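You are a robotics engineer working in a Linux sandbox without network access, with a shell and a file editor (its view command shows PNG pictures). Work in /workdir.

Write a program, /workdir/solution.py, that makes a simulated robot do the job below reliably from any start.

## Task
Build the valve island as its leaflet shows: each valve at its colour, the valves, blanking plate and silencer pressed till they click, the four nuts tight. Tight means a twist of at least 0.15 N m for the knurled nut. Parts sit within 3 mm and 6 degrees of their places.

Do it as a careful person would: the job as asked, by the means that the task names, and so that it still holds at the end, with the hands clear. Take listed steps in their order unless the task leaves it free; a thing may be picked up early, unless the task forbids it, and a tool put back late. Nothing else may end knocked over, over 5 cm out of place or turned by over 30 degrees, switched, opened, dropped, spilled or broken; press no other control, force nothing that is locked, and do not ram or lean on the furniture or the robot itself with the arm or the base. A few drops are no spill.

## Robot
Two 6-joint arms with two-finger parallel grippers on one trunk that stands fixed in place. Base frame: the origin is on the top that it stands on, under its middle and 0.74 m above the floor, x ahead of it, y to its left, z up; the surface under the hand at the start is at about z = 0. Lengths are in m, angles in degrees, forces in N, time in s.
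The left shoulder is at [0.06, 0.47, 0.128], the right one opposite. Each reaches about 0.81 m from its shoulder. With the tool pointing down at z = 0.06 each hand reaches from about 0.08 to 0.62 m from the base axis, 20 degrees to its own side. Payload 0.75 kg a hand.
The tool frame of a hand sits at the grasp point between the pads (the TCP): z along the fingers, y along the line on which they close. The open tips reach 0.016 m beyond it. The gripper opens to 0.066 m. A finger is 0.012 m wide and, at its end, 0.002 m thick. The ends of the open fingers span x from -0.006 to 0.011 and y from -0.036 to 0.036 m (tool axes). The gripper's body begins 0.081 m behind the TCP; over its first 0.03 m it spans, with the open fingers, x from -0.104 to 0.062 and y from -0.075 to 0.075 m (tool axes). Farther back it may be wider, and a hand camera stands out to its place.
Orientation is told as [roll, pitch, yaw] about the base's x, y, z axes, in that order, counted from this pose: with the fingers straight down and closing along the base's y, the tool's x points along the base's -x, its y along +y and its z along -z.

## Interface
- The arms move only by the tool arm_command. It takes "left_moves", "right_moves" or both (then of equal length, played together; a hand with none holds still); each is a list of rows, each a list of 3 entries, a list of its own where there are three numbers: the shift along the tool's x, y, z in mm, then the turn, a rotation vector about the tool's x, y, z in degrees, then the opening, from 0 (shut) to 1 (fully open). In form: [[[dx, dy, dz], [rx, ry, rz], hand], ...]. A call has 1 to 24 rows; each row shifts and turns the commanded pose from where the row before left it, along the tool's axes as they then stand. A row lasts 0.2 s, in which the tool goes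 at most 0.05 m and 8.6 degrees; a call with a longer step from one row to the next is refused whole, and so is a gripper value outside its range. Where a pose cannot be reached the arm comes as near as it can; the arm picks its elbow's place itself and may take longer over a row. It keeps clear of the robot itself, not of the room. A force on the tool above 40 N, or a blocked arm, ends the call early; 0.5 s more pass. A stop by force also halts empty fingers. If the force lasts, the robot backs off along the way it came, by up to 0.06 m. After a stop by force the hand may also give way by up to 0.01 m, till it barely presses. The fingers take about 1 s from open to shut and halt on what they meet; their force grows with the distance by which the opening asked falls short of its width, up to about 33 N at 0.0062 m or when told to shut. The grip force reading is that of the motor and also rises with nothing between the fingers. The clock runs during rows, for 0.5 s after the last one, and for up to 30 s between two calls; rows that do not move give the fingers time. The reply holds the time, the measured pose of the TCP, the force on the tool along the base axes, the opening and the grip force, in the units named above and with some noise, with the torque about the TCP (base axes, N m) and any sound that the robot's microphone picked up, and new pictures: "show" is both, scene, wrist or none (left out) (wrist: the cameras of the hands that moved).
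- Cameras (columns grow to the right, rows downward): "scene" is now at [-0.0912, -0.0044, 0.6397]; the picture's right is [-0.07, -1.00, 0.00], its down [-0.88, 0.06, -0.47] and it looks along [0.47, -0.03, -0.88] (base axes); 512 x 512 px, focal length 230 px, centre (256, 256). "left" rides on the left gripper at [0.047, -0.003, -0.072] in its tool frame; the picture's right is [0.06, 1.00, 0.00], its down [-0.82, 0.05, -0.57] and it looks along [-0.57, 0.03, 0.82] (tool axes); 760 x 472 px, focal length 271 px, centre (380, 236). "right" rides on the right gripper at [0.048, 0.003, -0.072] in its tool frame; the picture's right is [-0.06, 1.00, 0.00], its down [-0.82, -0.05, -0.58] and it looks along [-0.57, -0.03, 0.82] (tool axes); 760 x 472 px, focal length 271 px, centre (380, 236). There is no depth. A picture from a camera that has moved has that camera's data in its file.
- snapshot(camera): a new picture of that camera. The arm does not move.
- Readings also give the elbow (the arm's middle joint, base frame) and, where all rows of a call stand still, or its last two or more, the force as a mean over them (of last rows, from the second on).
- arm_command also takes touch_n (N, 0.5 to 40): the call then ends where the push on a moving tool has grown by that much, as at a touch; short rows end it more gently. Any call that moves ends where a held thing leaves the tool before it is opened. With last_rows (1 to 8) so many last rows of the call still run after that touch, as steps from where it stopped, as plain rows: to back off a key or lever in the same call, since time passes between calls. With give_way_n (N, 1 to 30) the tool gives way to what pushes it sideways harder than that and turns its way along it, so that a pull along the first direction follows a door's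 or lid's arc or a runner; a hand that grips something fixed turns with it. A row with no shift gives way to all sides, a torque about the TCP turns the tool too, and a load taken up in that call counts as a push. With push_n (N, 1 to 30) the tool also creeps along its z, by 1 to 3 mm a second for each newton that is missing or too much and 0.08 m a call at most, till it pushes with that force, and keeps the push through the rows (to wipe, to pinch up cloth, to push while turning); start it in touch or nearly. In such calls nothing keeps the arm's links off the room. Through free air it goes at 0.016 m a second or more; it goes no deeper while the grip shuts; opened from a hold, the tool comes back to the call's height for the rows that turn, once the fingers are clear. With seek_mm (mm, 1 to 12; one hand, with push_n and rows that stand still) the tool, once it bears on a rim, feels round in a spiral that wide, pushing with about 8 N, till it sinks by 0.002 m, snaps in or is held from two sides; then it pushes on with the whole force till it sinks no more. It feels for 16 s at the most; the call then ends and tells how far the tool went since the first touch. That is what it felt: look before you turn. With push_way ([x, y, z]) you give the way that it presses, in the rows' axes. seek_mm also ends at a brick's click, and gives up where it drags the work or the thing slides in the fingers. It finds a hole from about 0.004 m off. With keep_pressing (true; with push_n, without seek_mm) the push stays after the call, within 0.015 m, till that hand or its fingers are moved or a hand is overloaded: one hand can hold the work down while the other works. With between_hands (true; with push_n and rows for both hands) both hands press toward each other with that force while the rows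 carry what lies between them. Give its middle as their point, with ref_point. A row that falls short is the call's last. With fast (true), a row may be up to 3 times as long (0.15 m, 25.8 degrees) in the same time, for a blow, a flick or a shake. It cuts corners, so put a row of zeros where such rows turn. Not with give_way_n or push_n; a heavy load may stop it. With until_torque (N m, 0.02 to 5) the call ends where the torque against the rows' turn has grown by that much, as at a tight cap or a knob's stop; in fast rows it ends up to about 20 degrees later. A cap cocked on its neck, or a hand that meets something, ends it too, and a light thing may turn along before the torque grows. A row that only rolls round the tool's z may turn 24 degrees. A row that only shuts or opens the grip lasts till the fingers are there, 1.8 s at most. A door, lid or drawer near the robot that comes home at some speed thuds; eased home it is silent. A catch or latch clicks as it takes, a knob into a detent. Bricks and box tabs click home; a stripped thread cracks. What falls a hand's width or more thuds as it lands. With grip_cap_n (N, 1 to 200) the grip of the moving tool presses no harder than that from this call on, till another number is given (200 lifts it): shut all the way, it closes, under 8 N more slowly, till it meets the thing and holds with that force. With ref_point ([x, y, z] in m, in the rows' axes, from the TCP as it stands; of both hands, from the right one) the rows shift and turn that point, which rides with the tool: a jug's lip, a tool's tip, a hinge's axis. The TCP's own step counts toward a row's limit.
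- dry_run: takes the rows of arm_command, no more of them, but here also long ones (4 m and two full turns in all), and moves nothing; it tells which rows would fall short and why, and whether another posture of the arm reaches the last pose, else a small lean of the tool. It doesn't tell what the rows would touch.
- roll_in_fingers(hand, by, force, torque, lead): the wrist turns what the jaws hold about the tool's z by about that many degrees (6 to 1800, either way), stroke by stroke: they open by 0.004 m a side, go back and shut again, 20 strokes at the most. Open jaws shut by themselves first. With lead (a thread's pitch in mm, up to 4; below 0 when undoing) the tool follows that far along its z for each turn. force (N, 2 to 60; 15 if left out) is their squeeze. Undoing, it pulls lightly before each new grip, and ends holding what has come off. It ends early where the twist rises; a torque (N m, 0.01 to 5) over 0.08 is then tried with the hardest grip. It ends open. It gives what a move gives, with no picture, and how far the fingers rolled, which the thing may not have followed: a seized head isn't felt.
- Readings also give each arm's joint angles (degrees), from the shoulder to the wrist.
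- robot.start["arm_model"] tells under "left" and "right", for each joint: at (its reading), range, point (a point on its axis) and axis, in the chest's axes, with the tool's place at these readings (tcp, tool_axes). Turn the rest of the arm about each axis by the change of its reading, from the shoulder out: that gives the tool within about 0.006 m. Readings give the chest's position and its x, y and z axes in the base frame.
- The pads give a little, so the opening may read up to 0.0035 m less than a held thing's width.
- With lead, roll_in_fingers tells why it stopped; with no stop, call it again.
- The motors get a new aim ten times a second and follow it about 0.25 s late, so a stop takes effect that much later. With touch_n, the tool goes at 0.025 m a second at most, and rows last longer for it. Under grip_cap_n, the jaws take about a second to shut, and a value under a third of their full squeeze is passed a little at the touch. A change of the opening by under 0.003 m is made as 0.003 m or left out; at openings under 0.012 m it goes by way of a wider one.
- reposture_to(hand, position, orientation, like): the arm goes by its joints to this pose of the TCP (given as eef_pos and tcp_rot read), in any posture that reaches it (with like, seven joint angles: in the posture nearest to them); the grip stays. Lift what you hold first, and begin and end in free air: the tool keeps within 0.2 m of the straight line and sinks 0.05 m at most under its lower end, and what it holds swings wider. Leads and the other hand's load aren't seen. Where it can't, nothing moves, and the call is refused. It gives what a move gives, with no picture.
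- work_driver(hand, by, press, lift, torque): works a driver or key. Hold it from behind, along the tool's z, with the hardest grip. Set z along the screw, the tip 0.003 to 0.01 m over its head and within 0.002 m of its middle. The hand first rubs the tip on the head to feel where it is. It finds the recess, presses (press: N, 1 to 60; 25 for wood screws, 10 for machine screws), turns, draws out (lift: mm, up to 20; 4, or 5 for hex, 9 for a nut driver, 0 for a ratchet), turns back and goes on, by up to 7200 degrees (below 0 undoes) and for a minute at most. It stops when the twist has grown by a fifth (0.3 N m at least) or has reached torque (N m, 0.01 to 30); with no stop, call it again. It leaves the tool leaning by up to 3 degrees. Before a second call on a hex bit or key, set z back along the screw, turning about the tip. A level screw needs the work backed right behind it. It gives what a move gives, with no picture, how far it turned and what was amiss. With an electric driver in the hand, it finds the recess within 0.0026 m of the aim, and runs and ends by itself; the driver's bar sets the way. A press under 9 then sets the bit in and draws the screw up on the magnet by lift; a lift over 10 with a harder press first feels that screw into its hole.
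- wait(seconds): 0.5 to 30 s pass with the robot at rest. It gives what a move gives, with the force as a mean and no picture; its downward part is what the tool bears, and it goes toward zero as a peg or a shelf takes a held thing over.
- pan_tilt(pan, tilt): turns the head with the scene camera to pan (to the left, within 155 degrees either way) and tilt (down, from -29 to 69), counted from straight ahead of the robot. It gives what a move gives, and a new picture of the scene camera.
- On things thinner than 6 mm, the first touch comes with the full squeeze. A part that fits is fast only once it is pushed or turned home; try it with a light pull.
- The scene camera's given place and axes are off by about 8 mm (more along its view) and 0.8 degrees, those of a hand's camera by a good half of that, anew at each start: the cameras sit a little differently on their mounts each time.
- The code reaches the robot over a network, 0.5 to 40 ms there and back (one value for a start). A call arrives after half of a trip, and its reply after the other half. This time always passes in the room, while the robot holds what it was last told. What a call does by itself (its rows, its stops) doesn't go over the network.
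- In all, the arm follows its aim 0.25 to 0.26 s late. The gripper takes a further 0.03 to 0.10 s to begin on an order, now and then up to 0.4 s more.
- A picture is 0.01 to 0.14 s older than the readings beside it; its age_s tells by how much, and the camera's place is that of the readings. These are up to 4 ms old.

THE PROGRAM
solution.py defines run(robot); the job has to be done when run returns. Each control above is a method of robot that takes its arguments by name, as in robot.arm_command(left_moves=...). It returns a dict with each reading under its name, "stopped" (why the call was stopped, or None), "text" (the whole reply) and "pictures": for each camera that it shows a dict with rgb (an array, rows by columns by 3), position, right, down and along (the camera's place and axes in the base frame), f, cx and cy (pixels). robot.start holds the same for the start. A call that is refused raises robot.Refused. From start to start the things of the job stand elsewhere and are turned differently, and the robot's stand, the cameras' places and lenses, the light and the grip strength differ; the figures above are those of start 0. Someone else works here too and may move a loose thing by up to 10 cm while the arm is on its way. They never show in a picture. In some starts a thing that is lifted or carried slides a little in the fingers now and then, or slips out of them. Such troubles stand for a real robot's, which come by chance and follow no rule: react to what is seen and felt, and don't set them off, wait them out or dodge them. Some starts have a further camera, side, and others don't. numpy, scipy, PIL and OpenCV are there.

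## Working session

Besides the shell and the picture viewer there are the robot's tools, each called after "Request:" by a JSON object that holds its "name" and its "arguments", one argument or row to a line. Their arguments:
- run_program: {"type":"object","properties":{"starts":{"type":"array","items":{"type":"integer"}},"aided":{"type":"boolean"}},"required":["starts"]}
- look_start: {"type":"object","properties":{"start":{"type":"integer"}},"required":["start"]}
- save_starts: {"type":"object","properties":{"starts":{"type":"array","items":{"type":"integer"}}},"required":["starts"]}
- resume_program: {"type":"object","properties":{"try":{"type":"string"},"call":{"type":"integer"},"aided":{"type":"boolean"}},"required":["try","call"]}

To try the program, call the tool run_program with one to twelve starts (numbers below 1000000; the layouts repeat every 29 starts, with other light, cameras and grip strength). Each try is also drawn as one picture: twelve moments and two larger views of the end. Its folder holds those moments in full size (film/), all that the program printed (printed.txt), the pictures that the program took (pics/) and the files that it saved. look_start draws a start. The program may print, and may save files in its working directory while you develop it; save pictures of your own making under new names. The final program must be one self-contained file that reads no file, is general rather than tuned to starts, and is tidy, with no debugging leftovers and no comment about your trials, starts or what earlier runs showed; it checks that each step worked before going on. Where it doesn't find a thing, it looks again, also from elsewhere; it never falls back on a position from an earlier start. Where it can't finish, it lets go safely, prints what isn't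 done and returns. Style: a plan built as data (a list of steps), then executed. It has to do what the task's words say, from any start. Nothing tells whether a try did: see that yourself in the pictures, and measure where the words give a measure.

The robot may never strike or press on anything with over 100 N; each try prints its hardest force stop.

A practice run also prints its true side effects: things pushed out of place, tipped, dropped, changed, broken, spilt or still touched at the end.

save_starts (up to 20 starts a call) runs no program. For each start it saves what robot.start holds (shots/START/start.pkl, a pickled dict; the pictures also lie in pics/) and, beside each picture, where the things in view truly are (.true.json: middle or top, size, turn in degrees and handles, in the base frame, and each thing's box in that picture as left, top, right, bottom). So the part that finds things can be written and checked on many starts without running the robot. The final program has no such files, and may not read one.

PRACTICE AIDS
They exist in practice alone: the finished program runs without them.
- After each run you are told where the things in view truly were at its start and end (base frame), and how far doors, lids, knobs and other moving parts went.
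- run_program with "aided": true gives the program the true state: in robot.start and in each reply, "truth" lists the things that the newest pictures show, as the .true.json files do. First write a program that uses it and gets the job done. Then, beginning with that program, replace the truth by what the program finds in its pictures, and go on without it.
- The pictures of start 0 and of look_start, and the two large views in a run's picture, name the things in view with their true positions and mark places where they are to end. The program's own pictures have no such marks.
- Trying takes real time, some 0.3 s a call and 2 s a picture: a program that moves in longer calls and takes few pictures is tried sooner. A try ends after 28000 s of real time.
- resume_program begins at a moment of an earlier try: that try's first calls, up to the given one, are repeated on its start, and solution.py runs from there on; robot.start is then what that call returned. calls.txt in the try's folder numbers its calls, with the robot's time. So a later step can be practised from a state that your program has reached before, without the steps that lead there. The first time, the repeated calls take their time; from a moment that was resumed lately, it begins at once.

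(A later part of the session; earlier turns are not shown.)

```bash
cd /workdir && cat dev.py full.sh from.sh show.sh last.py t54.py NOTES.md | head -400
```

```text
import os; os.environ['OMP_NUM_THREADS']='1'; os.environ['OPENBLAS_NUM_THREADS']='1'
import pickle,json,glob,sys,time
import island as I
from island import *
from mont import mont
np.set_printoptions(linewidth=200,suppress=True,precision=2)
def overlay(view,bodies,others=(),scale=3,pad=25,gamma=0.75,size=None,text=None,traced=None):
    pts=np.vstack([apply(b.pose,(traced or visible_edges(view,b,[o for o in list(bodies)+list(others) if o is not b])).points) for b in bodies])
    px=view.pixels(pts); H,W=view.rgb.shape[:2]
    allp=px if len(px) else view.pixels(apply(bodies[0].pose,bodies[0].shape.middle))[None]
    lo=np.clip(allp.min(0)-pad,0,[W-20,H-20]).astype(int); hi=np.clip(allp.max(0)+pad,lo+20,[W,H]).astype(int)
    im=(255*(view.rgb[lo[1]:hi[1],lo[0]:hi[0],::-1]/255.)**gamma).astype(np.uint8)
    if size: scale=min(size[0]/im.shape[1],size[1]/im.shape[0])
    im=cv2.resize(im,None,fx=scale,fy=scale,interpolation=cv2.INTER_CUBIC)
    for p in px: cv2.circle(im,tuple(np.round(((p-lo+0.5)*scale-0.5)*4).astype(int)),5,(255,0,255),-1,cv2.LINE_AA,2)
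    if text: cv2.putText(im,text,(2,12),0,0.45,(0,255,255),1)
    return im
def read_tool(o,h): return pose(np.array(o[h+'_eef_pos'])*1000,Rotation.from_euler('xyz',o[h+'_tcp_rot'],degrees=True).as_matrix()@FINGERS_DOWN)
def read_q(o,h): return np.radians(np.delete(o[h+'_joint angles'],2))*JOINT_SIGNS[h]
def truth_of(o): return o.get('truth') or []
class _Any(tuple):
    def __new__(cls,*a): return tuple.__new__(cls,a)
    name=property(lambda s:s[0])
class _U(pickle.Unpickler):
    def find_class(self,m,n):
        if n in('Grip','Step'): return _Any
        if n.startswith('Builder.'): return None
        return super().find_class(m,n)
def uload(f): return _U(open(f,'rb') if isinstance(f,str) else f).load()
def dump(cell,name='state.pkl'):
    r=cell.robot; cell.robot=None
    for a in cell.arms: a.robot=None
    pickle.dump(cell,open(name,'wb')); cell.robot=r
    for a in cell.arms: a.robot=r
def load(robot,name):
    cell=pickle.load(open(name,'rb')); cell.robot=robot
    for a in cell.arms:
        if a.shoulder.ndim==1: a.shoulder=pose(a.shoulder)
        a.robot=robot; a.note(robot.start)
    return cell
def load_pic(path):
    j=json.load(open(path[:-4]+'.json')); j['rgb']=cv2.imread(path)[...,::-1].copy(); return j
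def offline(state):
    c=uload(state); c.mounted=[STEP[s.name] for s in c.mounted]
    for a in c.arms:
        if a.shoulder.ndim==1: a.shoulder=pose(a.shoulder)
    return c
def view_of(c,path,gap=66):
    p=load_pic(path); side=path[:-4].split('_')[-1]
    if side=='scene': return View(p,c.head_error@told_camera(p))
    arm=[a for a in c.arms if a.side==side][0]
    read=backward(SHOULDER[side],told_camera(p)@inverse(arm.told_mount))
    tool=forward(arm.shoulder,read+arm.offsets)
    return View(p,tool@arm.mount,Body(fingers_shape(gap),tool))
def render(view,bodies,step=2):
    H,W=view.rgb.shape[:2]; px=np.stack(np.meshgrid(np.arange(0,W,step),np.arange(0,H,step)),-1).astype(float)
    return draw(bodies,view.eye,view.rays(px.reshape(-1,2)))[2].reshape(px.shape[0],px.shape[1],3)[...,::-1].astype(np.uint8)
def tile(ims,cols=3,size=(400,400)):
    out=[]
    for im in ims:
        s=min(size[0]/im.shape[1],size[1]/im.shape[0]); im=cv2.resize(im,None,fx=s,fy=s,interpolation=cv2.INTER_AREA if s<1 else cv2.INTER_CUBIC)[:size[1],:size[0]]
        out.append(cv2.copyMakeBorder(im,0,size[1]-im.shape[0],0,size[0]-im.shape[1],0))
    while len(out)%cols: out.append(np.zeros_like(out[0]))
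    return np.vstack([np.hstack(out[i:i+cols]) for i in range(0,len(out),cols)])
def tru(r,c,name,high=False):
    for t in truth_of(r):
        if name in t['name'] and (not high or t['centre'][2]>.04): log('   truth',t['name'],{k:v for k,v in t.items() if k in('centre','yaw','tilt','foot_top_z')})
def jac(arm,q=None):
    tool,pts,ax=chain(arm.shoulder,arm.joints if q is None else q)
    return np.vstack([np.cross(ax,tool[:3,3]-pts).T/1000,ax.T])
def torque(arm,r):
    return jac(arm).T@np.r_[r[arm.side+'_ft_force'],r[arm.side+'_moment']]

VIEWS=[]
def record(c):
    import copy
    old=Arm.view; ov=Cell.overview
    def state(): return dict(manifold=c.manifold,leaflet=c.leaflet,mounted=list(c.mounted),loose=[copy.copy(t) for t in c.loose],held=copy.copy(c.held),traced=getattr(c,'traced',None))
    def keep(v,side,gap):
        arm=[a for a in c.arms if a.side==side]
        with open('views.pkl','ab') as f: pickle.dump(dict(read=arm and arm[0].read,side=side,camera=v.camera,f=v.f,gap=gap,tool=v.hiding[0].pose if v.hiding else None,sum=int(v.rgb.sum()),**state()),f)
        VIEWS.append(1); log('#view',len(VIEWS)-1,side); return v
    Arm.view=lambda self: keep(old(self),self.side,self.gap)
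    Cell.overview=lambda self: keep(ov(self),'scene',0)
def recorded(run):
    rows=[]
    with open(run+'/views.pkl','rb') as f:
        while True:
            try: rows.append(uload(f)); rows[-1]['mounted']=[STEP[s.name] for s in rows[-1]['mounted']]
            except EOFError: break
    files=sorted(glob.glob(run+'/pics/*.png'),key=lambda p:int(os.path.basename(p).split('_')[0]))[-len(rows):]
    for r,p in zip(rows,files): r['path']=p
    return rows
def replay(row):
    p=load_pic(row['path']); assert int(p['rgb'].sum())==row['sum'],row['path']
    v=View(p,row['camera'],None if row['tool'] is None else Body(fingers_shape(row['gap']),row['tool']))
    c=Builder.__new__(Builder); c.mishaps=0
    import copy,types
    for k in ('manifold','leaflet','mounted','loose','held'): setattr(c,k,copy.deepcopy(row[k]))
    c.holder=types.SimpleNamespace(tool=row['tool']); c.traced=row.get('traced')
    return c,v
STEP={s.name:s for s in PLAN}
def fitter(robot,path):
    c=uload(path); c.__class__=Builder; c.faults=getattr(c,'faults',[]); c.looks=getattr(c,'looks',[]); c.last_place=getattr(c,'last_place',c.manifold[:3,3]); c.mounted=[STEP[s.name] for s in c.mounted]; c.robot=robot
    for a in c.arms:
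        if a.shoulder.ndim==1: a.shoulder=pose(a.shoulder)
        a.clicks=0; a.failures=getattr(a,'failures',[]); a.robot=robot; a.note(robot.start)
    record(c); return c
def mark(c,name):
    dump(c,name+'.pkl'); log('MARK',name,c.robot.wait(seconds=.5)['time_s'])

def hook(c,name):
    if name=='begin': record(c)
    else: mark(c,name.replace(' ','_'))
I.hook=hook
cd /workdir; sh build.sh; printf "import sys; sys.path.insert(0,'/workdir')\nfrom dev import *\n" > solution.py
# usage: from.sh RUN MARK [last step]  -> writes solution.py that goes on after that mark
R=/workdir/runs/$1; T=$(grep "MARK $2 " $R/out.txt | awk '{print $3}'); grep " $T s wait" $R/calls.txt
cat > /workdir/solution.py <<EE
import sys; sys.path.insert(0,'/workdir')
from dev import *
def run(robot):
    c=fitter(robot,'$R/$2.pkl')
    if '$3': del I.PLAN[[s.name for s in PLAN].index('$3')+1:]
    work(c)
EE
# usage: show.sh RUN [from pattern] [lines]
python3 - "$@" <<'P'
import sys,re
run=sys.argv[1]; pat=sys.argv[2] if len(sys.argv)>2 else ''; n=int(sys.argv[3]) if len(sys.argv)>3 else 10**6
out=[]; view=''; on=not pat
for l in open(f'/workdir/runs/{run}/out.txt'):
    l=l.rstrip()
    if l.startswith('#view'): view='#'+l.split()[1]+' '; continue
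    if pat and pat in l: on=True
    if not on or re.match(r'\s+miss|gauge|   push',l): continue
    l=re.sub(r'np.float\d+','',l); l=re.sub(r' +',' ',l).replace('time_s: ','').replace('; the commanded pose is now the measured one','').replace(' (the readings are from after the stop)','')
    l=re.sub(r'(-?\d+\.\d\d*)(?=[ \],])',lambda m:m.group(1),l).replace('[ ','[').replace(' ]',']')
    l=re.sub(r'\[([-\d. ]+)\]',lambda m:'['+' '.join(('%.1f'%float(x)).replace('-0.0','0').replace('.0','') for x in m.group(1).split())+']',l)
    if re.match(r' (held|island|slid|rel)',l) and out and re.match(r'#',out[-1]) and not view: out[-1]+=l; continue
    if l.startswith(' stroke') and out and out[-1].startswith(' strokes'): out[-1]+=' '+'/'.join(l.split()[1:3]); continue
    if l.startswith(' stroke'): l=' strokes '+'/'.join(l.split()[1:3])
    out.append((view+l.strip() if view else l)[:230]); view=''
print('\n'.join(out[:n]))
P
from dev import *
run=sys.argv[1]; rows=recorded('runs/'+run); idx=[int(a) for a in sys.argv[2:]]; ims=[]
for i in idx:
    c,v=replay(rows[i]); bodies=[t.body for t in c.loose]+[c.island]
    if c.held: bodies.append(Body(c.held.body.shape,rows[i]['tool']@c.held.pose))
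    im=np.ascontiguousarray((255*(v.rgb[...,::-1]/255.)**.75).astype(np.uint8)); im=cv2.resize(im,None,fx=2,fy=2,interpolation=cv2.INTER_CUBIC)
    for b in bodies:
        e=visible_edges(v,b,[o for o in bodies if o is not b])
        for p in v.pixels(apply(b.pose,e.points)): cv2.circle(im,tuple(np.round(p*2+.5).astype(int)),1,(255,0,255),-1)
    if rows[i]['side']!='scene': im=im[:900,260:1260]
    cv2.putText(im,str(i%len(rows)),(5,30),0,1,(0,255,255),2); ims.append(im)
n=len(ims); cv2.imwrite('v/a.png',tile(ims,min(n,3),(660,600) if n>2 else (800,720)))
from dev import *
def jacobian(q):
    t=forward(pose(),q); cols=[]
    for d in np.eye(6)*1e-5:
        u=forward(pose(),q+d); cols.append(np.r_[(u-t)[:3,3]/1000,Rotation.from_matrix(u[:3,:3]@t[:3,:3].T).as_rotvec()]*1e5)
    return np.array(cols).T
if __name__=='__main__':
    D=pickle.load(open(sys.argv[1],'rb'))
    e=np.array([a-r for a,r,w in D]); tau=np.array([-jacobian(r).T@w for a,r,w in D])
    print(np.degrees(D[0][1]))
    for j in range(6):
        A=np.c_[e[:,j],np.ones(len(e))]; k=np.linalg.lstsq(A,tau[:,j],rcond=None)[0]
        print(j+1,'K',k.round(2),'zero at',np.degrees(-k[1]/k[0]).round(2),'res',(A@k-tau[:,j]).std().round(3),'range',np.degrees([e[:,j].min(),e[:,j].max()]), tau[:,j].min().round(2),tau[:,j].max().round(2))
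    print(np.degrees(lag(D[0][1],0)))
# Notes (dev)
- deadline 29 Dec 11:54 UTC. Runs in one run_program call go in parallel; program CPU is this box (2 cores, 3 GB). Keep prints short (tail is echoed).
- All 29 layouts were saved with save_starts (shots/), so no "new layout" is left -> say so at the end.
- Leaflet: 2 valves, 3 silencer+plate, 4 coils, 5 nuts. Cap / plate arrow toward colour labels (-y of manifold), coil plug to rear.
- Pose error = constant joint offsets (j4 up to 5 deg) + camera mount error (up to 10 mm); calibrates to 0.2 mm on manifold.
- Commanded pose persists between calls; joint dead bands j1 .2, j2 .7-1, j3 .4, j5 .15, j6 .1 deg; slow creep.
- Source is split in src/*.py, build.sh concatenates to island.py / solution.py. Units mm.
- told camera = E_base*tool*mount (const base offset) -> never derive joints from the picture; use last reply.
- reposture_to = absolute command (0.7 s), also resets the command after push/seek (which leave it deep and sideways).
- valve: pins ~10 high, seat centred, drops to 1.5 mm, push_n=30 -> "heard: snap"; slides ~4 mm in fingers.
```

```bash
cd /workdir && for s in 1 3 4 5 6 7; do echo "== $s"; grep -n "left the tool" runs/039_start$s/out.txt | cut -c1-200 | head -8; grep -c "^move" runs/039_start$s/out.txt; grep "slid?" runs/039_start$s/out.txt | head -5; done; grep -l "left the tool" runs/*/out.txt
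```

```text
== 1
38
   slid? 0.78 0.78 [ 0.11  0.01  0.06  0.03 -0.1   0.16]
   slid? 0.76 0.76 [-0.04  0.    0.    0.01  0.06 -0.02]
   slid? 0.73 0.72 [-0.04  0.26  0.05  0.28 -0.19  0.05]
   slid? 0.71 0.57 [-1.75 -0.08  0.48 -0.14  2.72 -0.36]
   slid? 0.49 0.62 [-1.56 -0.07  2.15 -0.11  0.33 -0.26]
== 3
26
   slid? 0.76 0.77 [ 0.18  0.    0.41 -0.17  0.51  0.08]
   slid? 0.78 0.76 [-14.79   0.    -7.81   0.01  19.97   0.  ]
   slid? 0.71 0.71 [-1.83  0.11  0.7   0.13  1.4  -0.46]
   slid? 0.75 0.4 [-21.01   0.8   -6.11   0.18  24.9    2.28]
   slid? 0.75 0.75 [ 0.05 -0.    0.08  0.2   0.11 -0.19]
== 4
708:   ! time_s: 1516.0 | stopped in row 7 (right hand): the held thing left the tool; the commanded pose is now the measured one ([235.4, -136.9, 126.1], [1.9, 3.4, 1.5], 0.0)
709:TROUBLE yellow nut the right arm was stopped: stopped in row 7 (right hand): the held thing left the tool; the commanded pose is now the measured one
747:   ! time_s: 1651.1 | stopped in row 7 (right hand): the held thing left the tool; the commanded pose is now the measured one ([240.3, -139.3, 126.0], [-2.8, -3.0, -1.9], 0.0)
748:TROUBLE yellow nut the right arm was stopped: stopped in row 7 (right hand): the held thing left the tool; the commanded pose is now the measured one
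35
   slid? 0.3 0.34 [-16.82   0.27  -3.11  -0.03  24.95  -1.53]
   slid? 0.67 0.68 [-0.1  -0.1   0.31 -0.23  0.16 -0.27]
   slid? 0.75 0.76 [-0.2   0.06 -0.07  0.12  0.05  0.05]
   slid? 0.74 0.74 [-0.18 -0.26  0.07 -0.29 -0.09  0.17]
   slid? 0.58 0.73 [-1.1  -0.03  0.48  0.05  3.21  0.01]
== 5
22
   slid? 0.75 0.74 [-0.21 -0.12 -1.02  0.    0.19  0.12]
   slid? 0.76 0.78 [-0.03 -0.2  -0.6  -0.12 -0.01 -0.05]
   slid? 0.65 0.66 [-0.05  0.   -0.28  0.01  0.03  0.12]
   slid? 0.35 0.59 [ 1.35 -0.57 -0.09 -0.26 -3.76 -0.32]
   slid? 0.49 0.57 [ 1.58 -0.28  0.95 -0.08 -2.95 -0.05]
== 6
771:   ! time_s: 1728.5 | stopped in row 4 (left hand): the held thing left the tool; the commanded pose is now the measured one ([386.6, 25.5, 117.6], [-2.9, 2.5, -0.8], 0.0)
1301:   ! time_s: 2771.0 | stopped in row 3 (right hand): the held thing left the tool; the commanded pose is now the measured one ([391.3, -11.1, 128.8], [-3.4, -6.7, -2.7], 0.0)
30
   slid? 0.65 0.83 [-0.14 -1.17  0.75 -3.08  0.48 -0.01]
   slid? 0.63 0.57 [-1.36  5.61  6.2   3.51  1.01  0.59]
   slid? 0.75 0.75 [ 0.12  0.25  0.59 -0.35 -0.13  0.11]
   slid? 0.76 0.41 [-0.24  5.19  5.61  3.2   0.26 -0.05]
   slid? 0.78 0.48 [-0.3   5.39  6.11  3.06  0.27 -0.33]
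== 7
25
   slid? 0.56 0.62 [-2.06  0.22  0.06  0.2   3.06  0.22]
   slid? 0.71 0.86 [-0.27 -1.02  1.07 -2.65  0.87 -0.01]
   slid? 0.63 0.62 [-0.67 -0.19 -0.82 -0.19  0.43 -0.19]
   slid? 0.73 0.39 [ 0.1   4.63  5.25  2.76 -0.26  0.17]
   slid? 0.72 0.76 [-0.08 -0.    0.09 -0.01  0.04 -0.17]
runs/033_start23/out.txt
runs/037_start23/out.txt
runs/039_start4/out.txt
runs/039_start6/out.txt
```

```bash
cd /workdir && sh show.sh 039_start5 "STEP red coil" 60
```

```text
#116 STEP red coil
#117 identify [92 -239 0] coil [90 -239 14] [1 7.6] 0.77
 identify [242 -234 0] red valve [264 -236 30] [0 0] 0.18
move coil [90 -239 14] right 2.8 28 lean 0 [124 -30 0]
#118 identify [182 -256 0] blanking plate [184 -258 30] [0 -0.1] 0.05
#119 near 0.73 [-0.1 0 0 -0.1 0 -0.1]
#120 gripped 0.72 104 [0.2 -0.3 -0.4 0.2 -0.2 -0.1]
#121 slid? 0.74 0.75 [-0.1 -0.2 -0.5 -0.3 0 -0.2] held 0.74 151 [0 -0.1 -0.5 -0.2 0 -0.1]
move coil [119 -25 14] left 0.0 28 lean 0 None
#122 identify [262 56 0] silencer [267 100 9] [0 0] 0.0
 identify [64 -2 0] blanking plate [56 6 30] [0 5.2] 0.21
#123 near 0.81 [0.5 0 -0.3 0 0.1 0.2]
#124 gripped 0.59 85 [-0.4 0.2 -0.3 0 0.1 -0.2]
#125 held 0.88 123 [-0.1 0.2 -0.2 -0.1 0 0] island 0.69 298 [0 -0.1 0.3 0.1 0.4 -0.1] rel [-1.8 0.1 15.2 -0.5 -0.5 0]
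#126 held 0.88 123 [0 0 0 0.1 0 0] island 0.64 274 [0 0.5 0.2 0.2 0.4 0] rel [0.5 -0.7 0.2 -0.2 0.2 0.1]
#127 held 0.86 120 [0 0 0 0 0 0] island 0.66 287 [0.1 -0.2 -0.2 0 0.4 0] rel [0 -0.3 -0.8 -0.2 -0.1 0]
 lowered [0.3 0.8 -1 0.6 -0.1 0.2]
#128 island 0.67 297 [-0.1 -0.3 0 0.1 0.4 0]
 sits 0.88 103 [0.5 -0.1 -0.3 -0.6 -0.1 -0.3]
MARK red_coil 1180.6
STEP green coil
#129 identify [219 -269 0] coil [217 -269 14] [1 7.8] 0.76
 identify [277 -326 0] coil [274 -323 14] [1 8.2] 0.75
#130 identify [318 -245 0] coil [316 -243 14] [1 7.8] 0.75
 identify [381 -305 0] holder [380 -305 9] [1 8.8] 0.66
move coil [217 -269 14] right 3.4 28 lean 15 None
#131 identify [254 -274 0] silencer [210 -318 9] [0 0] 0.0
#132 near 0.77 [-0.1 -0.7 -0.4 0.1 0.1 -0.3]
#133 gripped 0.57 89 [0.3 0 0.3 -0.5 0.7 -1.7]
#134 slid? 0.71 0.7 [0 -0.3 -0.1 -0.4 -0.1 -0.1] held 0.71 174 [0 -0.2 0 -0.4 -0.1 -0.1] island 0.66 402 [1.1 0.2 0 0.1 0 0.1] rel [-0.6 1.9 17.5 -0.2 -0.3 -0.3]
#135 slid? 0.66 0.67 [0 -0.1 -0.1 0 -0.1 0] held 0.66 162 [0 -0.1 0 -0.1 -0.1 0] island 0.65 352 [0.2 -0.5 -0.1 -0.2 -0.1 0] rel [0.1 -0.3 0.1 0.3 -0.4 -0.2]
 lowered [-1.2 -0.8 0.2 0.3 1 1]
#136 island 0.64 391 [-0.1 0.1 -0.3 -0.1 -0.1 0]
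 sits 0.79 65 [-0.6 -0.2 0.4 0.2 0.1 1.7]
MARK green_coil 1233.1
STEP yellow coil
move coil [316 -243 14] right 0.7 28 lean 0 None
#137 identify [346 -230 0] red valve [315 -255 36] [0 0.1] 0.13
#138 near 0.67 [-0.5 -0.7 -0.5 0 0.2 0.4]
#139 gripped 0.56 82 [0.5 -0.1 -0.3 0.1 0.2 -1]
#140 slid? 0.7 0.7 [0.1 -0.2 0.1 -0.7 -0.2 0] held 0.7 139 [0.1 -0.2 0.1 -0.5 -0.1 0] island 0.58 266 [-0.2 0.8 0.2 0.5 0.1 -0.3] rel [2 -3 18.2 -0.9 -0.5 0.3]
#141 slid? 0.71 0.69 [0 -0.2 -0.2 -0.3 0 0] held 0.71 142 [0 -0.2 -0.2 -0.1 0 0] island 0.56 213 [-0.2 -0.2 0 0.4 -0.1 0] rel [0.8 0.3 0.3 0.1 0.1 0.1]
#142 slid? 0.7 0.71 [0 0 0 0.1 -0.1 0.1] held 0.7 140 [0 0 0 0 -0.1 0] island 0.56 214 [0 0 0.1 0.3 -0.1 0] rel [-0.1 -0.6 -0.2 0.1 -0.3 0]
 lowered [0.1 -1.4 -0.9 0.1 -0.1 0.3]
#143 island 0.55 273 [0.3 0.2 -0.2 0.5 0 0]
 sits 0.43 20 [-0.1 0.3 -0.1 0 0 -1.5]
MARK yellow_coil 1266.3
STEP blue coil
move coil [275 -323 14] right 0.7 28 lean 1 None
#145 near 0.78 [0.1 -0.5 -0.5 0.1 -0.1 0]
#146 gripped 0.76 110 [0.5 -0.3 -0.3 0.1 -0.1 -0.3]
#147 slid? 0.78 0.77 [-0.1 -0.2 -0.2 -0.1 0.1 0] held 0.78 144 [0 -0.2 -0.2 0 0.1 0] island 0.62 272 [-0.3 0 -0.5 0.7 -0.1 0] rel [0.6 0.6 16.9 -0.8 0.1 0]
#148 slid? 0.75 0.74 [0 0.1 -0.1 0.2 0 0] held 0.75 138 [0 0.1 -0.1 0.2 0 0] island 0.54 223 [0 -0.1 -0.2 0.7 -0.1 0] rel [0.3 0.5 -1 0.2 0.1 0.3]
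 lowered [0.5 -0.7 -0.4 0.3 0 0.5]
#149 island 0.58 293 [0.2 0.2 -0.1 0.6 0 0]
 sits 0.39 17 [0.2 0.2 0 -0.1 0 -0.5]
MARK blue_coil 1301.1
STEP red nut
#150 identify [556 338 0] nut [560 343 7] [1 7] 0.97
 identify [592 466 0] silencer [551 422 9] [0 0.1] 0.09
```

```bash
cd /workdir && sed -n 690,709p runs/039_start4/out.txt | cut -c1-220; echo; sed -n 755,771p runs/039_start6/out.txt | cut -c1-220; echo; grep -B12 "left the tool" runs/033_start23/out.txt | cut -c1-200 | head -30; grep -B12 "left the tool" runs/037_start23/out.txt | cut -c1-200 | head -30
```

```text
      miss [-0.39  0.55  0.05]
#view 173 right
   gripped 0.83 77 [ 0.97 -0.11 -0.05 -0.16  0.01 -0.  ]
#view 174 right
   held 0.9 90 [ 0.03  0.22  0.26 -0.16 -0.03 -0.  ]
   island 0.48 258 [-0.03  1.2  -0.69  3.4  -0.03  0.  ]
TROUBLE yellow nut the manifold is no longer where it was
   push time_s: 1480.4 ([220.3, -150.4, 28.8], [1.5, -0.6, 3.9], 21.4)
#view 175 scene
#view 176 right
   identify [ 222. -150.    0.] nut [ 220. -149.    7.] [1.   7.04] 0.96
move nut [ 220. -149.    7.] right 1.2 23 lean 0 None
#view 177 right
#view 178 right
   near 0.95 [ 0.03 -0.   -0.08 -0.08 -0.02 -0.01]
      miss [ 0.68 -0.19  0.57]
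#view 179 right
   gripped 0.85 80 [ 0.91 -0.08 -0.05 -0.14  0.01 -0.  ]
   ! time_s: 1516.0 | stopped in row 7 (right hand): the held thing left the tool; the commanded pose is now the measured one ([235.4, -136.9, 126.1], [1.9, 3.4, 1.5], 0.0)
TROUBLE yellow nut the right arm was stopped: stopped in row 7 (right hand): the held thing left the tool; the commanded pose is now the measured one

      miss [-0.7  -0.08  1.22]
      miss [-0.82 -0.58 -3.19]
      miss [-0.21  0.12 -0.18]
#view 175 left
   held 0.94 94 [-0.01  0.14  0.2   0.15  0.01 -0.  ]
   island 0.57 284 [-0.11  0.01 -0.26  0.41 -0.25  0.04]
   rel [ 0.04 -0.24 -0.18 -0.03  0.37  0.03]
   push time_s: 1651.0 ([393.4, 36.5, 121.6], [5.6, -5.5, 7.7], 21.3)
   lowered [ 0.17  2.15  8.01  0.37 -0.13  0.03]
   stroke 0.06 -0.01 [ 1.4 -1.1 28.2] 21.3
   stroke 0.92 0.04 [ 1.  -2.2 28.6] 21.9
   stroke 1.78 0.01 [ 2.7 -2.5 26.1] 21.3
   stroke 2.63 0.02 [-0.5 -2.8 24.2] 20.8
   stroke 3.5 0.0 [-0.1 -1.7 23.9] 20.7
   stroke 4.36 -0.05 [ 1.8 -2.7 22.1] 21.3
   stroke 5.22 0.0 [ 4.6 -3.3 22.5] 19.3
   ! time_s: 1728.5 | stopped in row 4 (left hand): the held thing left the tool; the commanded pose is now the measured one ([386.6, 25.5, 117.6], [-2.9, 2.5, -0.8], 0.0)

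   truth knurled nut {'centre': [0.234, -0.039, 0.103], 'yaw': 179.0, 'tilt': 0, 'foot_top_z': [0.095, 0.11]}
high -0.8
fwd time_s: 321.5 ([236.9, -34.3, 116.9], [-5.4, 15.6, -3.2], 21.8)
    j6 159.2 M 0.04
   truth knurled nut {'centre': [0.234, -0.039, 0.101], 'yaw': -145.0, 'tilt': 0, 'foot_top_z': [0.094, 0.108]}
high 1.0
fwd time_s: 330.1 | stopped in row 6 (left hand): the torque grew by the amount asked; the commanded pose is now the measured one ([238.7, -35.2, 116.2], [3.0, -9.4, 6.5], 21.6)
    j6 -77.0 M 0.04
   truth knurled nut {'centre': [0.234, -0.039, 0.101], 'yaw': 171.0, 'tilt': 0, 'foot_top_z': [0.094, 0.108]}
more time_s: 340.9 ([237.6, -35.2, 116.2], [-2.0, 5.3, 0.2], 21.6)
    j6 -1.1 M 0.15
   truth knurled nut {'centre': [0.234, -0.039, 0.101], 'yaw': 151.0, 'tilt': 0, 'foot_top_z': [0.094, 0.108]}
more time_s: 351.9 | stopped in row 16 (left hand): the held thing left the tool; the commanded pose is now the measured one ([236.6, -28.0, 117.4], [2.2, -10.0, 4.8], 0.0)
   rel [-0.51 -0.45  0.3   0.17  0.02 -0.06]
   push time_s: 701.7 ([248.3, 10.6, 121.4], [-2.5, 4.9, 4.9], 21.8)
   lowered [-0.12 -0.71  6.71  0.27 -0.18 -0.06]
   stroke 0.08 0.0 [-1.1  0.6 27.1]
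   stroke 0.94 0.01 [-0.9  0.6 26.3]
   stroke 1.8 0.06 [-0.8  0.6 24.8]
   stroke 2.66 0.0 [-0.9  0.6 23.4]
   stroke 3.52 0.05 [-0.7  0.9 21.9]
   stroke 4.37 0.02 [-0.7  0.7 21.3]
   stroke 5.23 0.02 [-1.1  1.1 20.5]
   ! time_s: 776.6 | stopped in row 14 (left hand): the torque grew by the amount asked; the commanded pose is now the measured one ([254.3, 11.2, 114.2], [0.5, 2.6, 0.1], 20.6)
   stroke 5.98 -0.1 [ 4.9  1.  20. ]
   ! time_s: 786.0 | stopped in row 1 (left hand): the held thing left the tool; the commanded pose is now the measured one ([263.4, 16.0, 115.3], [1.4, 1.1, -1.9], 0.0)
```

```bash
cd /workdir && grep -h TROUBLE runs/039_start*/out.txt | cut -c1-110 | sed 's/stopped in row.*hand)/../' | sort | uniq -c | sort -rn | head -50; grep -h "stroke" runs/039_start5/out.txt | head -60 | cut -c1-80
```

```text
     12 TROUBLE clearing the hands the manifold is not in sight
     10 TROUBLE blue nut the manifold is no longer where it was
      8 TROUBLE green nut the manifold is no longer where it was
      6 TROUBLE yellow nut the manifold is no longer where it was
      6 TROUBLE green coil the part doesn't go onto its seat
      6 TROUBLE blue valve the manifold is no longer where it was
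      6 TROUBLE blue coil the fingers don't hold the coil as they should
      5 TROUBLE yellow valve no yellow valve is in sight and in reach
      5 TROUBLE yellow nut the part doesn't go onto its seat
      5 TROUBLE silencer no silencer is in sight and in reach
      5 TROUBLE red nut the manifold is not in sight
      5 TROUBLE blue nut no nut is in sight and in reach
      4 TROUBLE blanking plate no blanking plate is in sight and in reach
      3 TROUBLE yellow nut no nut is in sight and in reach
      3 TROUBLE silencer the fingers don't hold the silencer as they should
      2 TROUBLE yellow nut the right arm was stopped: ..: the held thing left the tool; the
      2 TROUBLE yellow nut the fingers don't hold the nut as they should
      2 TROUBLE silencer the silencer can't be made out in the fingers
      2 TROUBLE blue valve the blue valve can't be made out in the fingers
      2 TROUBLE blue nut the nut turns without getting tight
      2 TROUBLE blue coil the manifold is no longer where it was
      2 TROUBLE blanking plate the manifold is no longer where it was
      1 TROUBLE yellow valve the yellow valve is no longer where it was
      1 TROUBLE yellow valve the part doesn't sit in its place
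      1 TROUBLE yellow valve the part doesn't go onto its seat
      1 TROUBLE silencer the part doesn't sit in its place
      1 TROUBLE red valve the red valve can't be made out in the fingers
      1 TROUBLE red nut the manifold is no longer where it was
      1 TROUBLE green valve the part doesn't go onto its seat
      1 TROUBLE green valve the part can't be taken there as it lies in the fingers
      1 TROUBLE blue valve the part doesn't go onto its seat
      1 TROUBLE blue nut the fingers don't hold the nut as they should
   stroke 0.86 0.01 [ 0.5 -0.2 25.7] 21.5
   stroke 1.72 -0.04 [ 0.3 -0.2 25.6] 21.8
   stroke 2.58 0.0 [ 0.5 -0.1 23.5] 21.5
   stroke 3.44 -0.01 [ 1.  -0.5 22.2] 21.5
   stroke 4.3 -0.01 [ 0.3 -0.3 21. ] 21.5
   stroke 5.16 -0.04 [ 0.4  0.1 19.9] 21.8
   stroke 5.5 0.02 [-0.7  0.7 19.6] 21.8
   stroke 5.53 0.08 [-0.7  0.8 19.6] 21.8
   stroke 5.57 0.05 [-0.7  0.9 19.5] 21.5
   stroke 5.61 0.04 [-0.6  1.  19.6] 21.5
   stroke 5.65 0.11 [-0.5  1.1 19.6] 21.5
   stroke 5.69 0.06 [-0.4  1.1 19.7] 21.5
   stroke 5.73 0.04 [-0.3  1.  19.7] 21.5
   stroke 5.77 0.09 [-0.1  1.  19.7] 21.5
   stroke 5.81 0.04 [ 0.   1.  19.7] 21.5
   stroke 5.85 0.08 [ 0.2  0.9 19.6] 21.5
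   stroke 5.89 0.04 [ 0.3  0.9 19.8] 21.5
   stroke 5.92 0.09 [ 0.3  0.7 19.8] 21.5
   stroke 5.96 0.05 [ 0.4  0.5 19.8] 21.5
   stroke 6.0 0.06 [ 0.3  0.4 19.8] 21.5
   stroke 6.04 0.04 [-0.3  1.4 19.7] 21.5
   stroke 6.08 0.11 [-0.2  1.2 19.7] 21.5
   stroke 6.11 0.32 [ 0.1  1.3 19.7] 21.5
   stroke 6.13 0.34 [ 0.8  2.  19.6] 21.5
   stroke 6.15 0.34 [ 1.2  2.3 19.6] 21.8
   stroke 6.16 0.3 [ 1.9  2.8 19.7] 22.2
   stroke 0.86 0.01 [-0.2  0.2 25.9] 21.1
   stroke 1.72 0.01 [-0.3  0.3 23.9] 21.5
   stroke 2.58 0.01 [ 0.   0.1 23.7] 21.8
   stroke 3.44 -0.01 [ 0.4 -0.1 23.7] 21.5
   stroke 4.3 0.04 [ 0.2  0.  23.7] 21.5
   stroke 5.16 0.02 [ 0.2  0.3 21.7] 21.8
   stroke 5.5 -0.0 [-0.5  0.6 21.9] 21.5
   stroke 5.54 0.02 [-0.5  0.8 21.9] 21.5
   stroke 5.57 0.06 [-0.5  0.8 21.9] 21.5
   stroke 5.61 0.05 [-0.5  0.8 21.9] 21.5
   stroke 5.65 0.06 [-0.5  0.9 21.9] 21.5
   stroke 5.69 0.08 [-0.4  1.  21.9] 21.5
   stroke 5.73 0.06 [-0.4  1.1 21.9] 21.5
   stroke 5.77 0.09 [-0.2  1.  21.9] 21.5
   stroke 5.81 0.05 [-0.1  1.  21.9] 21.5
   stroke 5.85 0.06 [-0.   0.9 21.8] 21.5
   stroke 5.89 0.05 [ 0.1  0.7 21.7] 21.5
   stroke 5.92 0.03 [ 0.1  0.7 21.6] 21.5
   stroke 5.96 0.1 [ 0.1  0.5 21.5] 21.5
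   stroke 6.0 0.32 [ 0.1  0.4 21.4] 21.5
   stroke 6.03 0.42 [-0.1  1.7 21.2] 21.5
   stroke 0.86 -0.08 [ 0.6 -0.4 27.7] 21.5
   stroke 1.72 0.01 [ 0.6 -0.5 26.1] 21.5
   stroke 2.58 -0.03 [ 0.1 -0.  23.8] 21.8
   stroke 3.44 -0.05 [ 0.   0.3 23.2] 21.5
   stroke 4.3 0.04 [-0.3  0.5 22.8] 21.5
   stroke 5.16 -0.05 [-0.1  0.4 22.9] 21.8
   stroke 5.5 0.05 [ 0.5 -0.  21.8] 21.8
   stroke 5.54 0.07 [ 0.3 -0.  21.8] 21.5
   stroke 5.57 0.08 [ 0.2 -0.  21.9] 21.5
   stroke 5.61 0.04 [ 0.2 -0.  22. ] 21.5
   stroke 5.65 0.05 [ 0.1 -0.  22. ] 21.5
   stroke 5.69 0.08 [-0.  0. 22.] 21.5
   stroke 5.73 0.03 [-0.  0. 22.] 21.5
```

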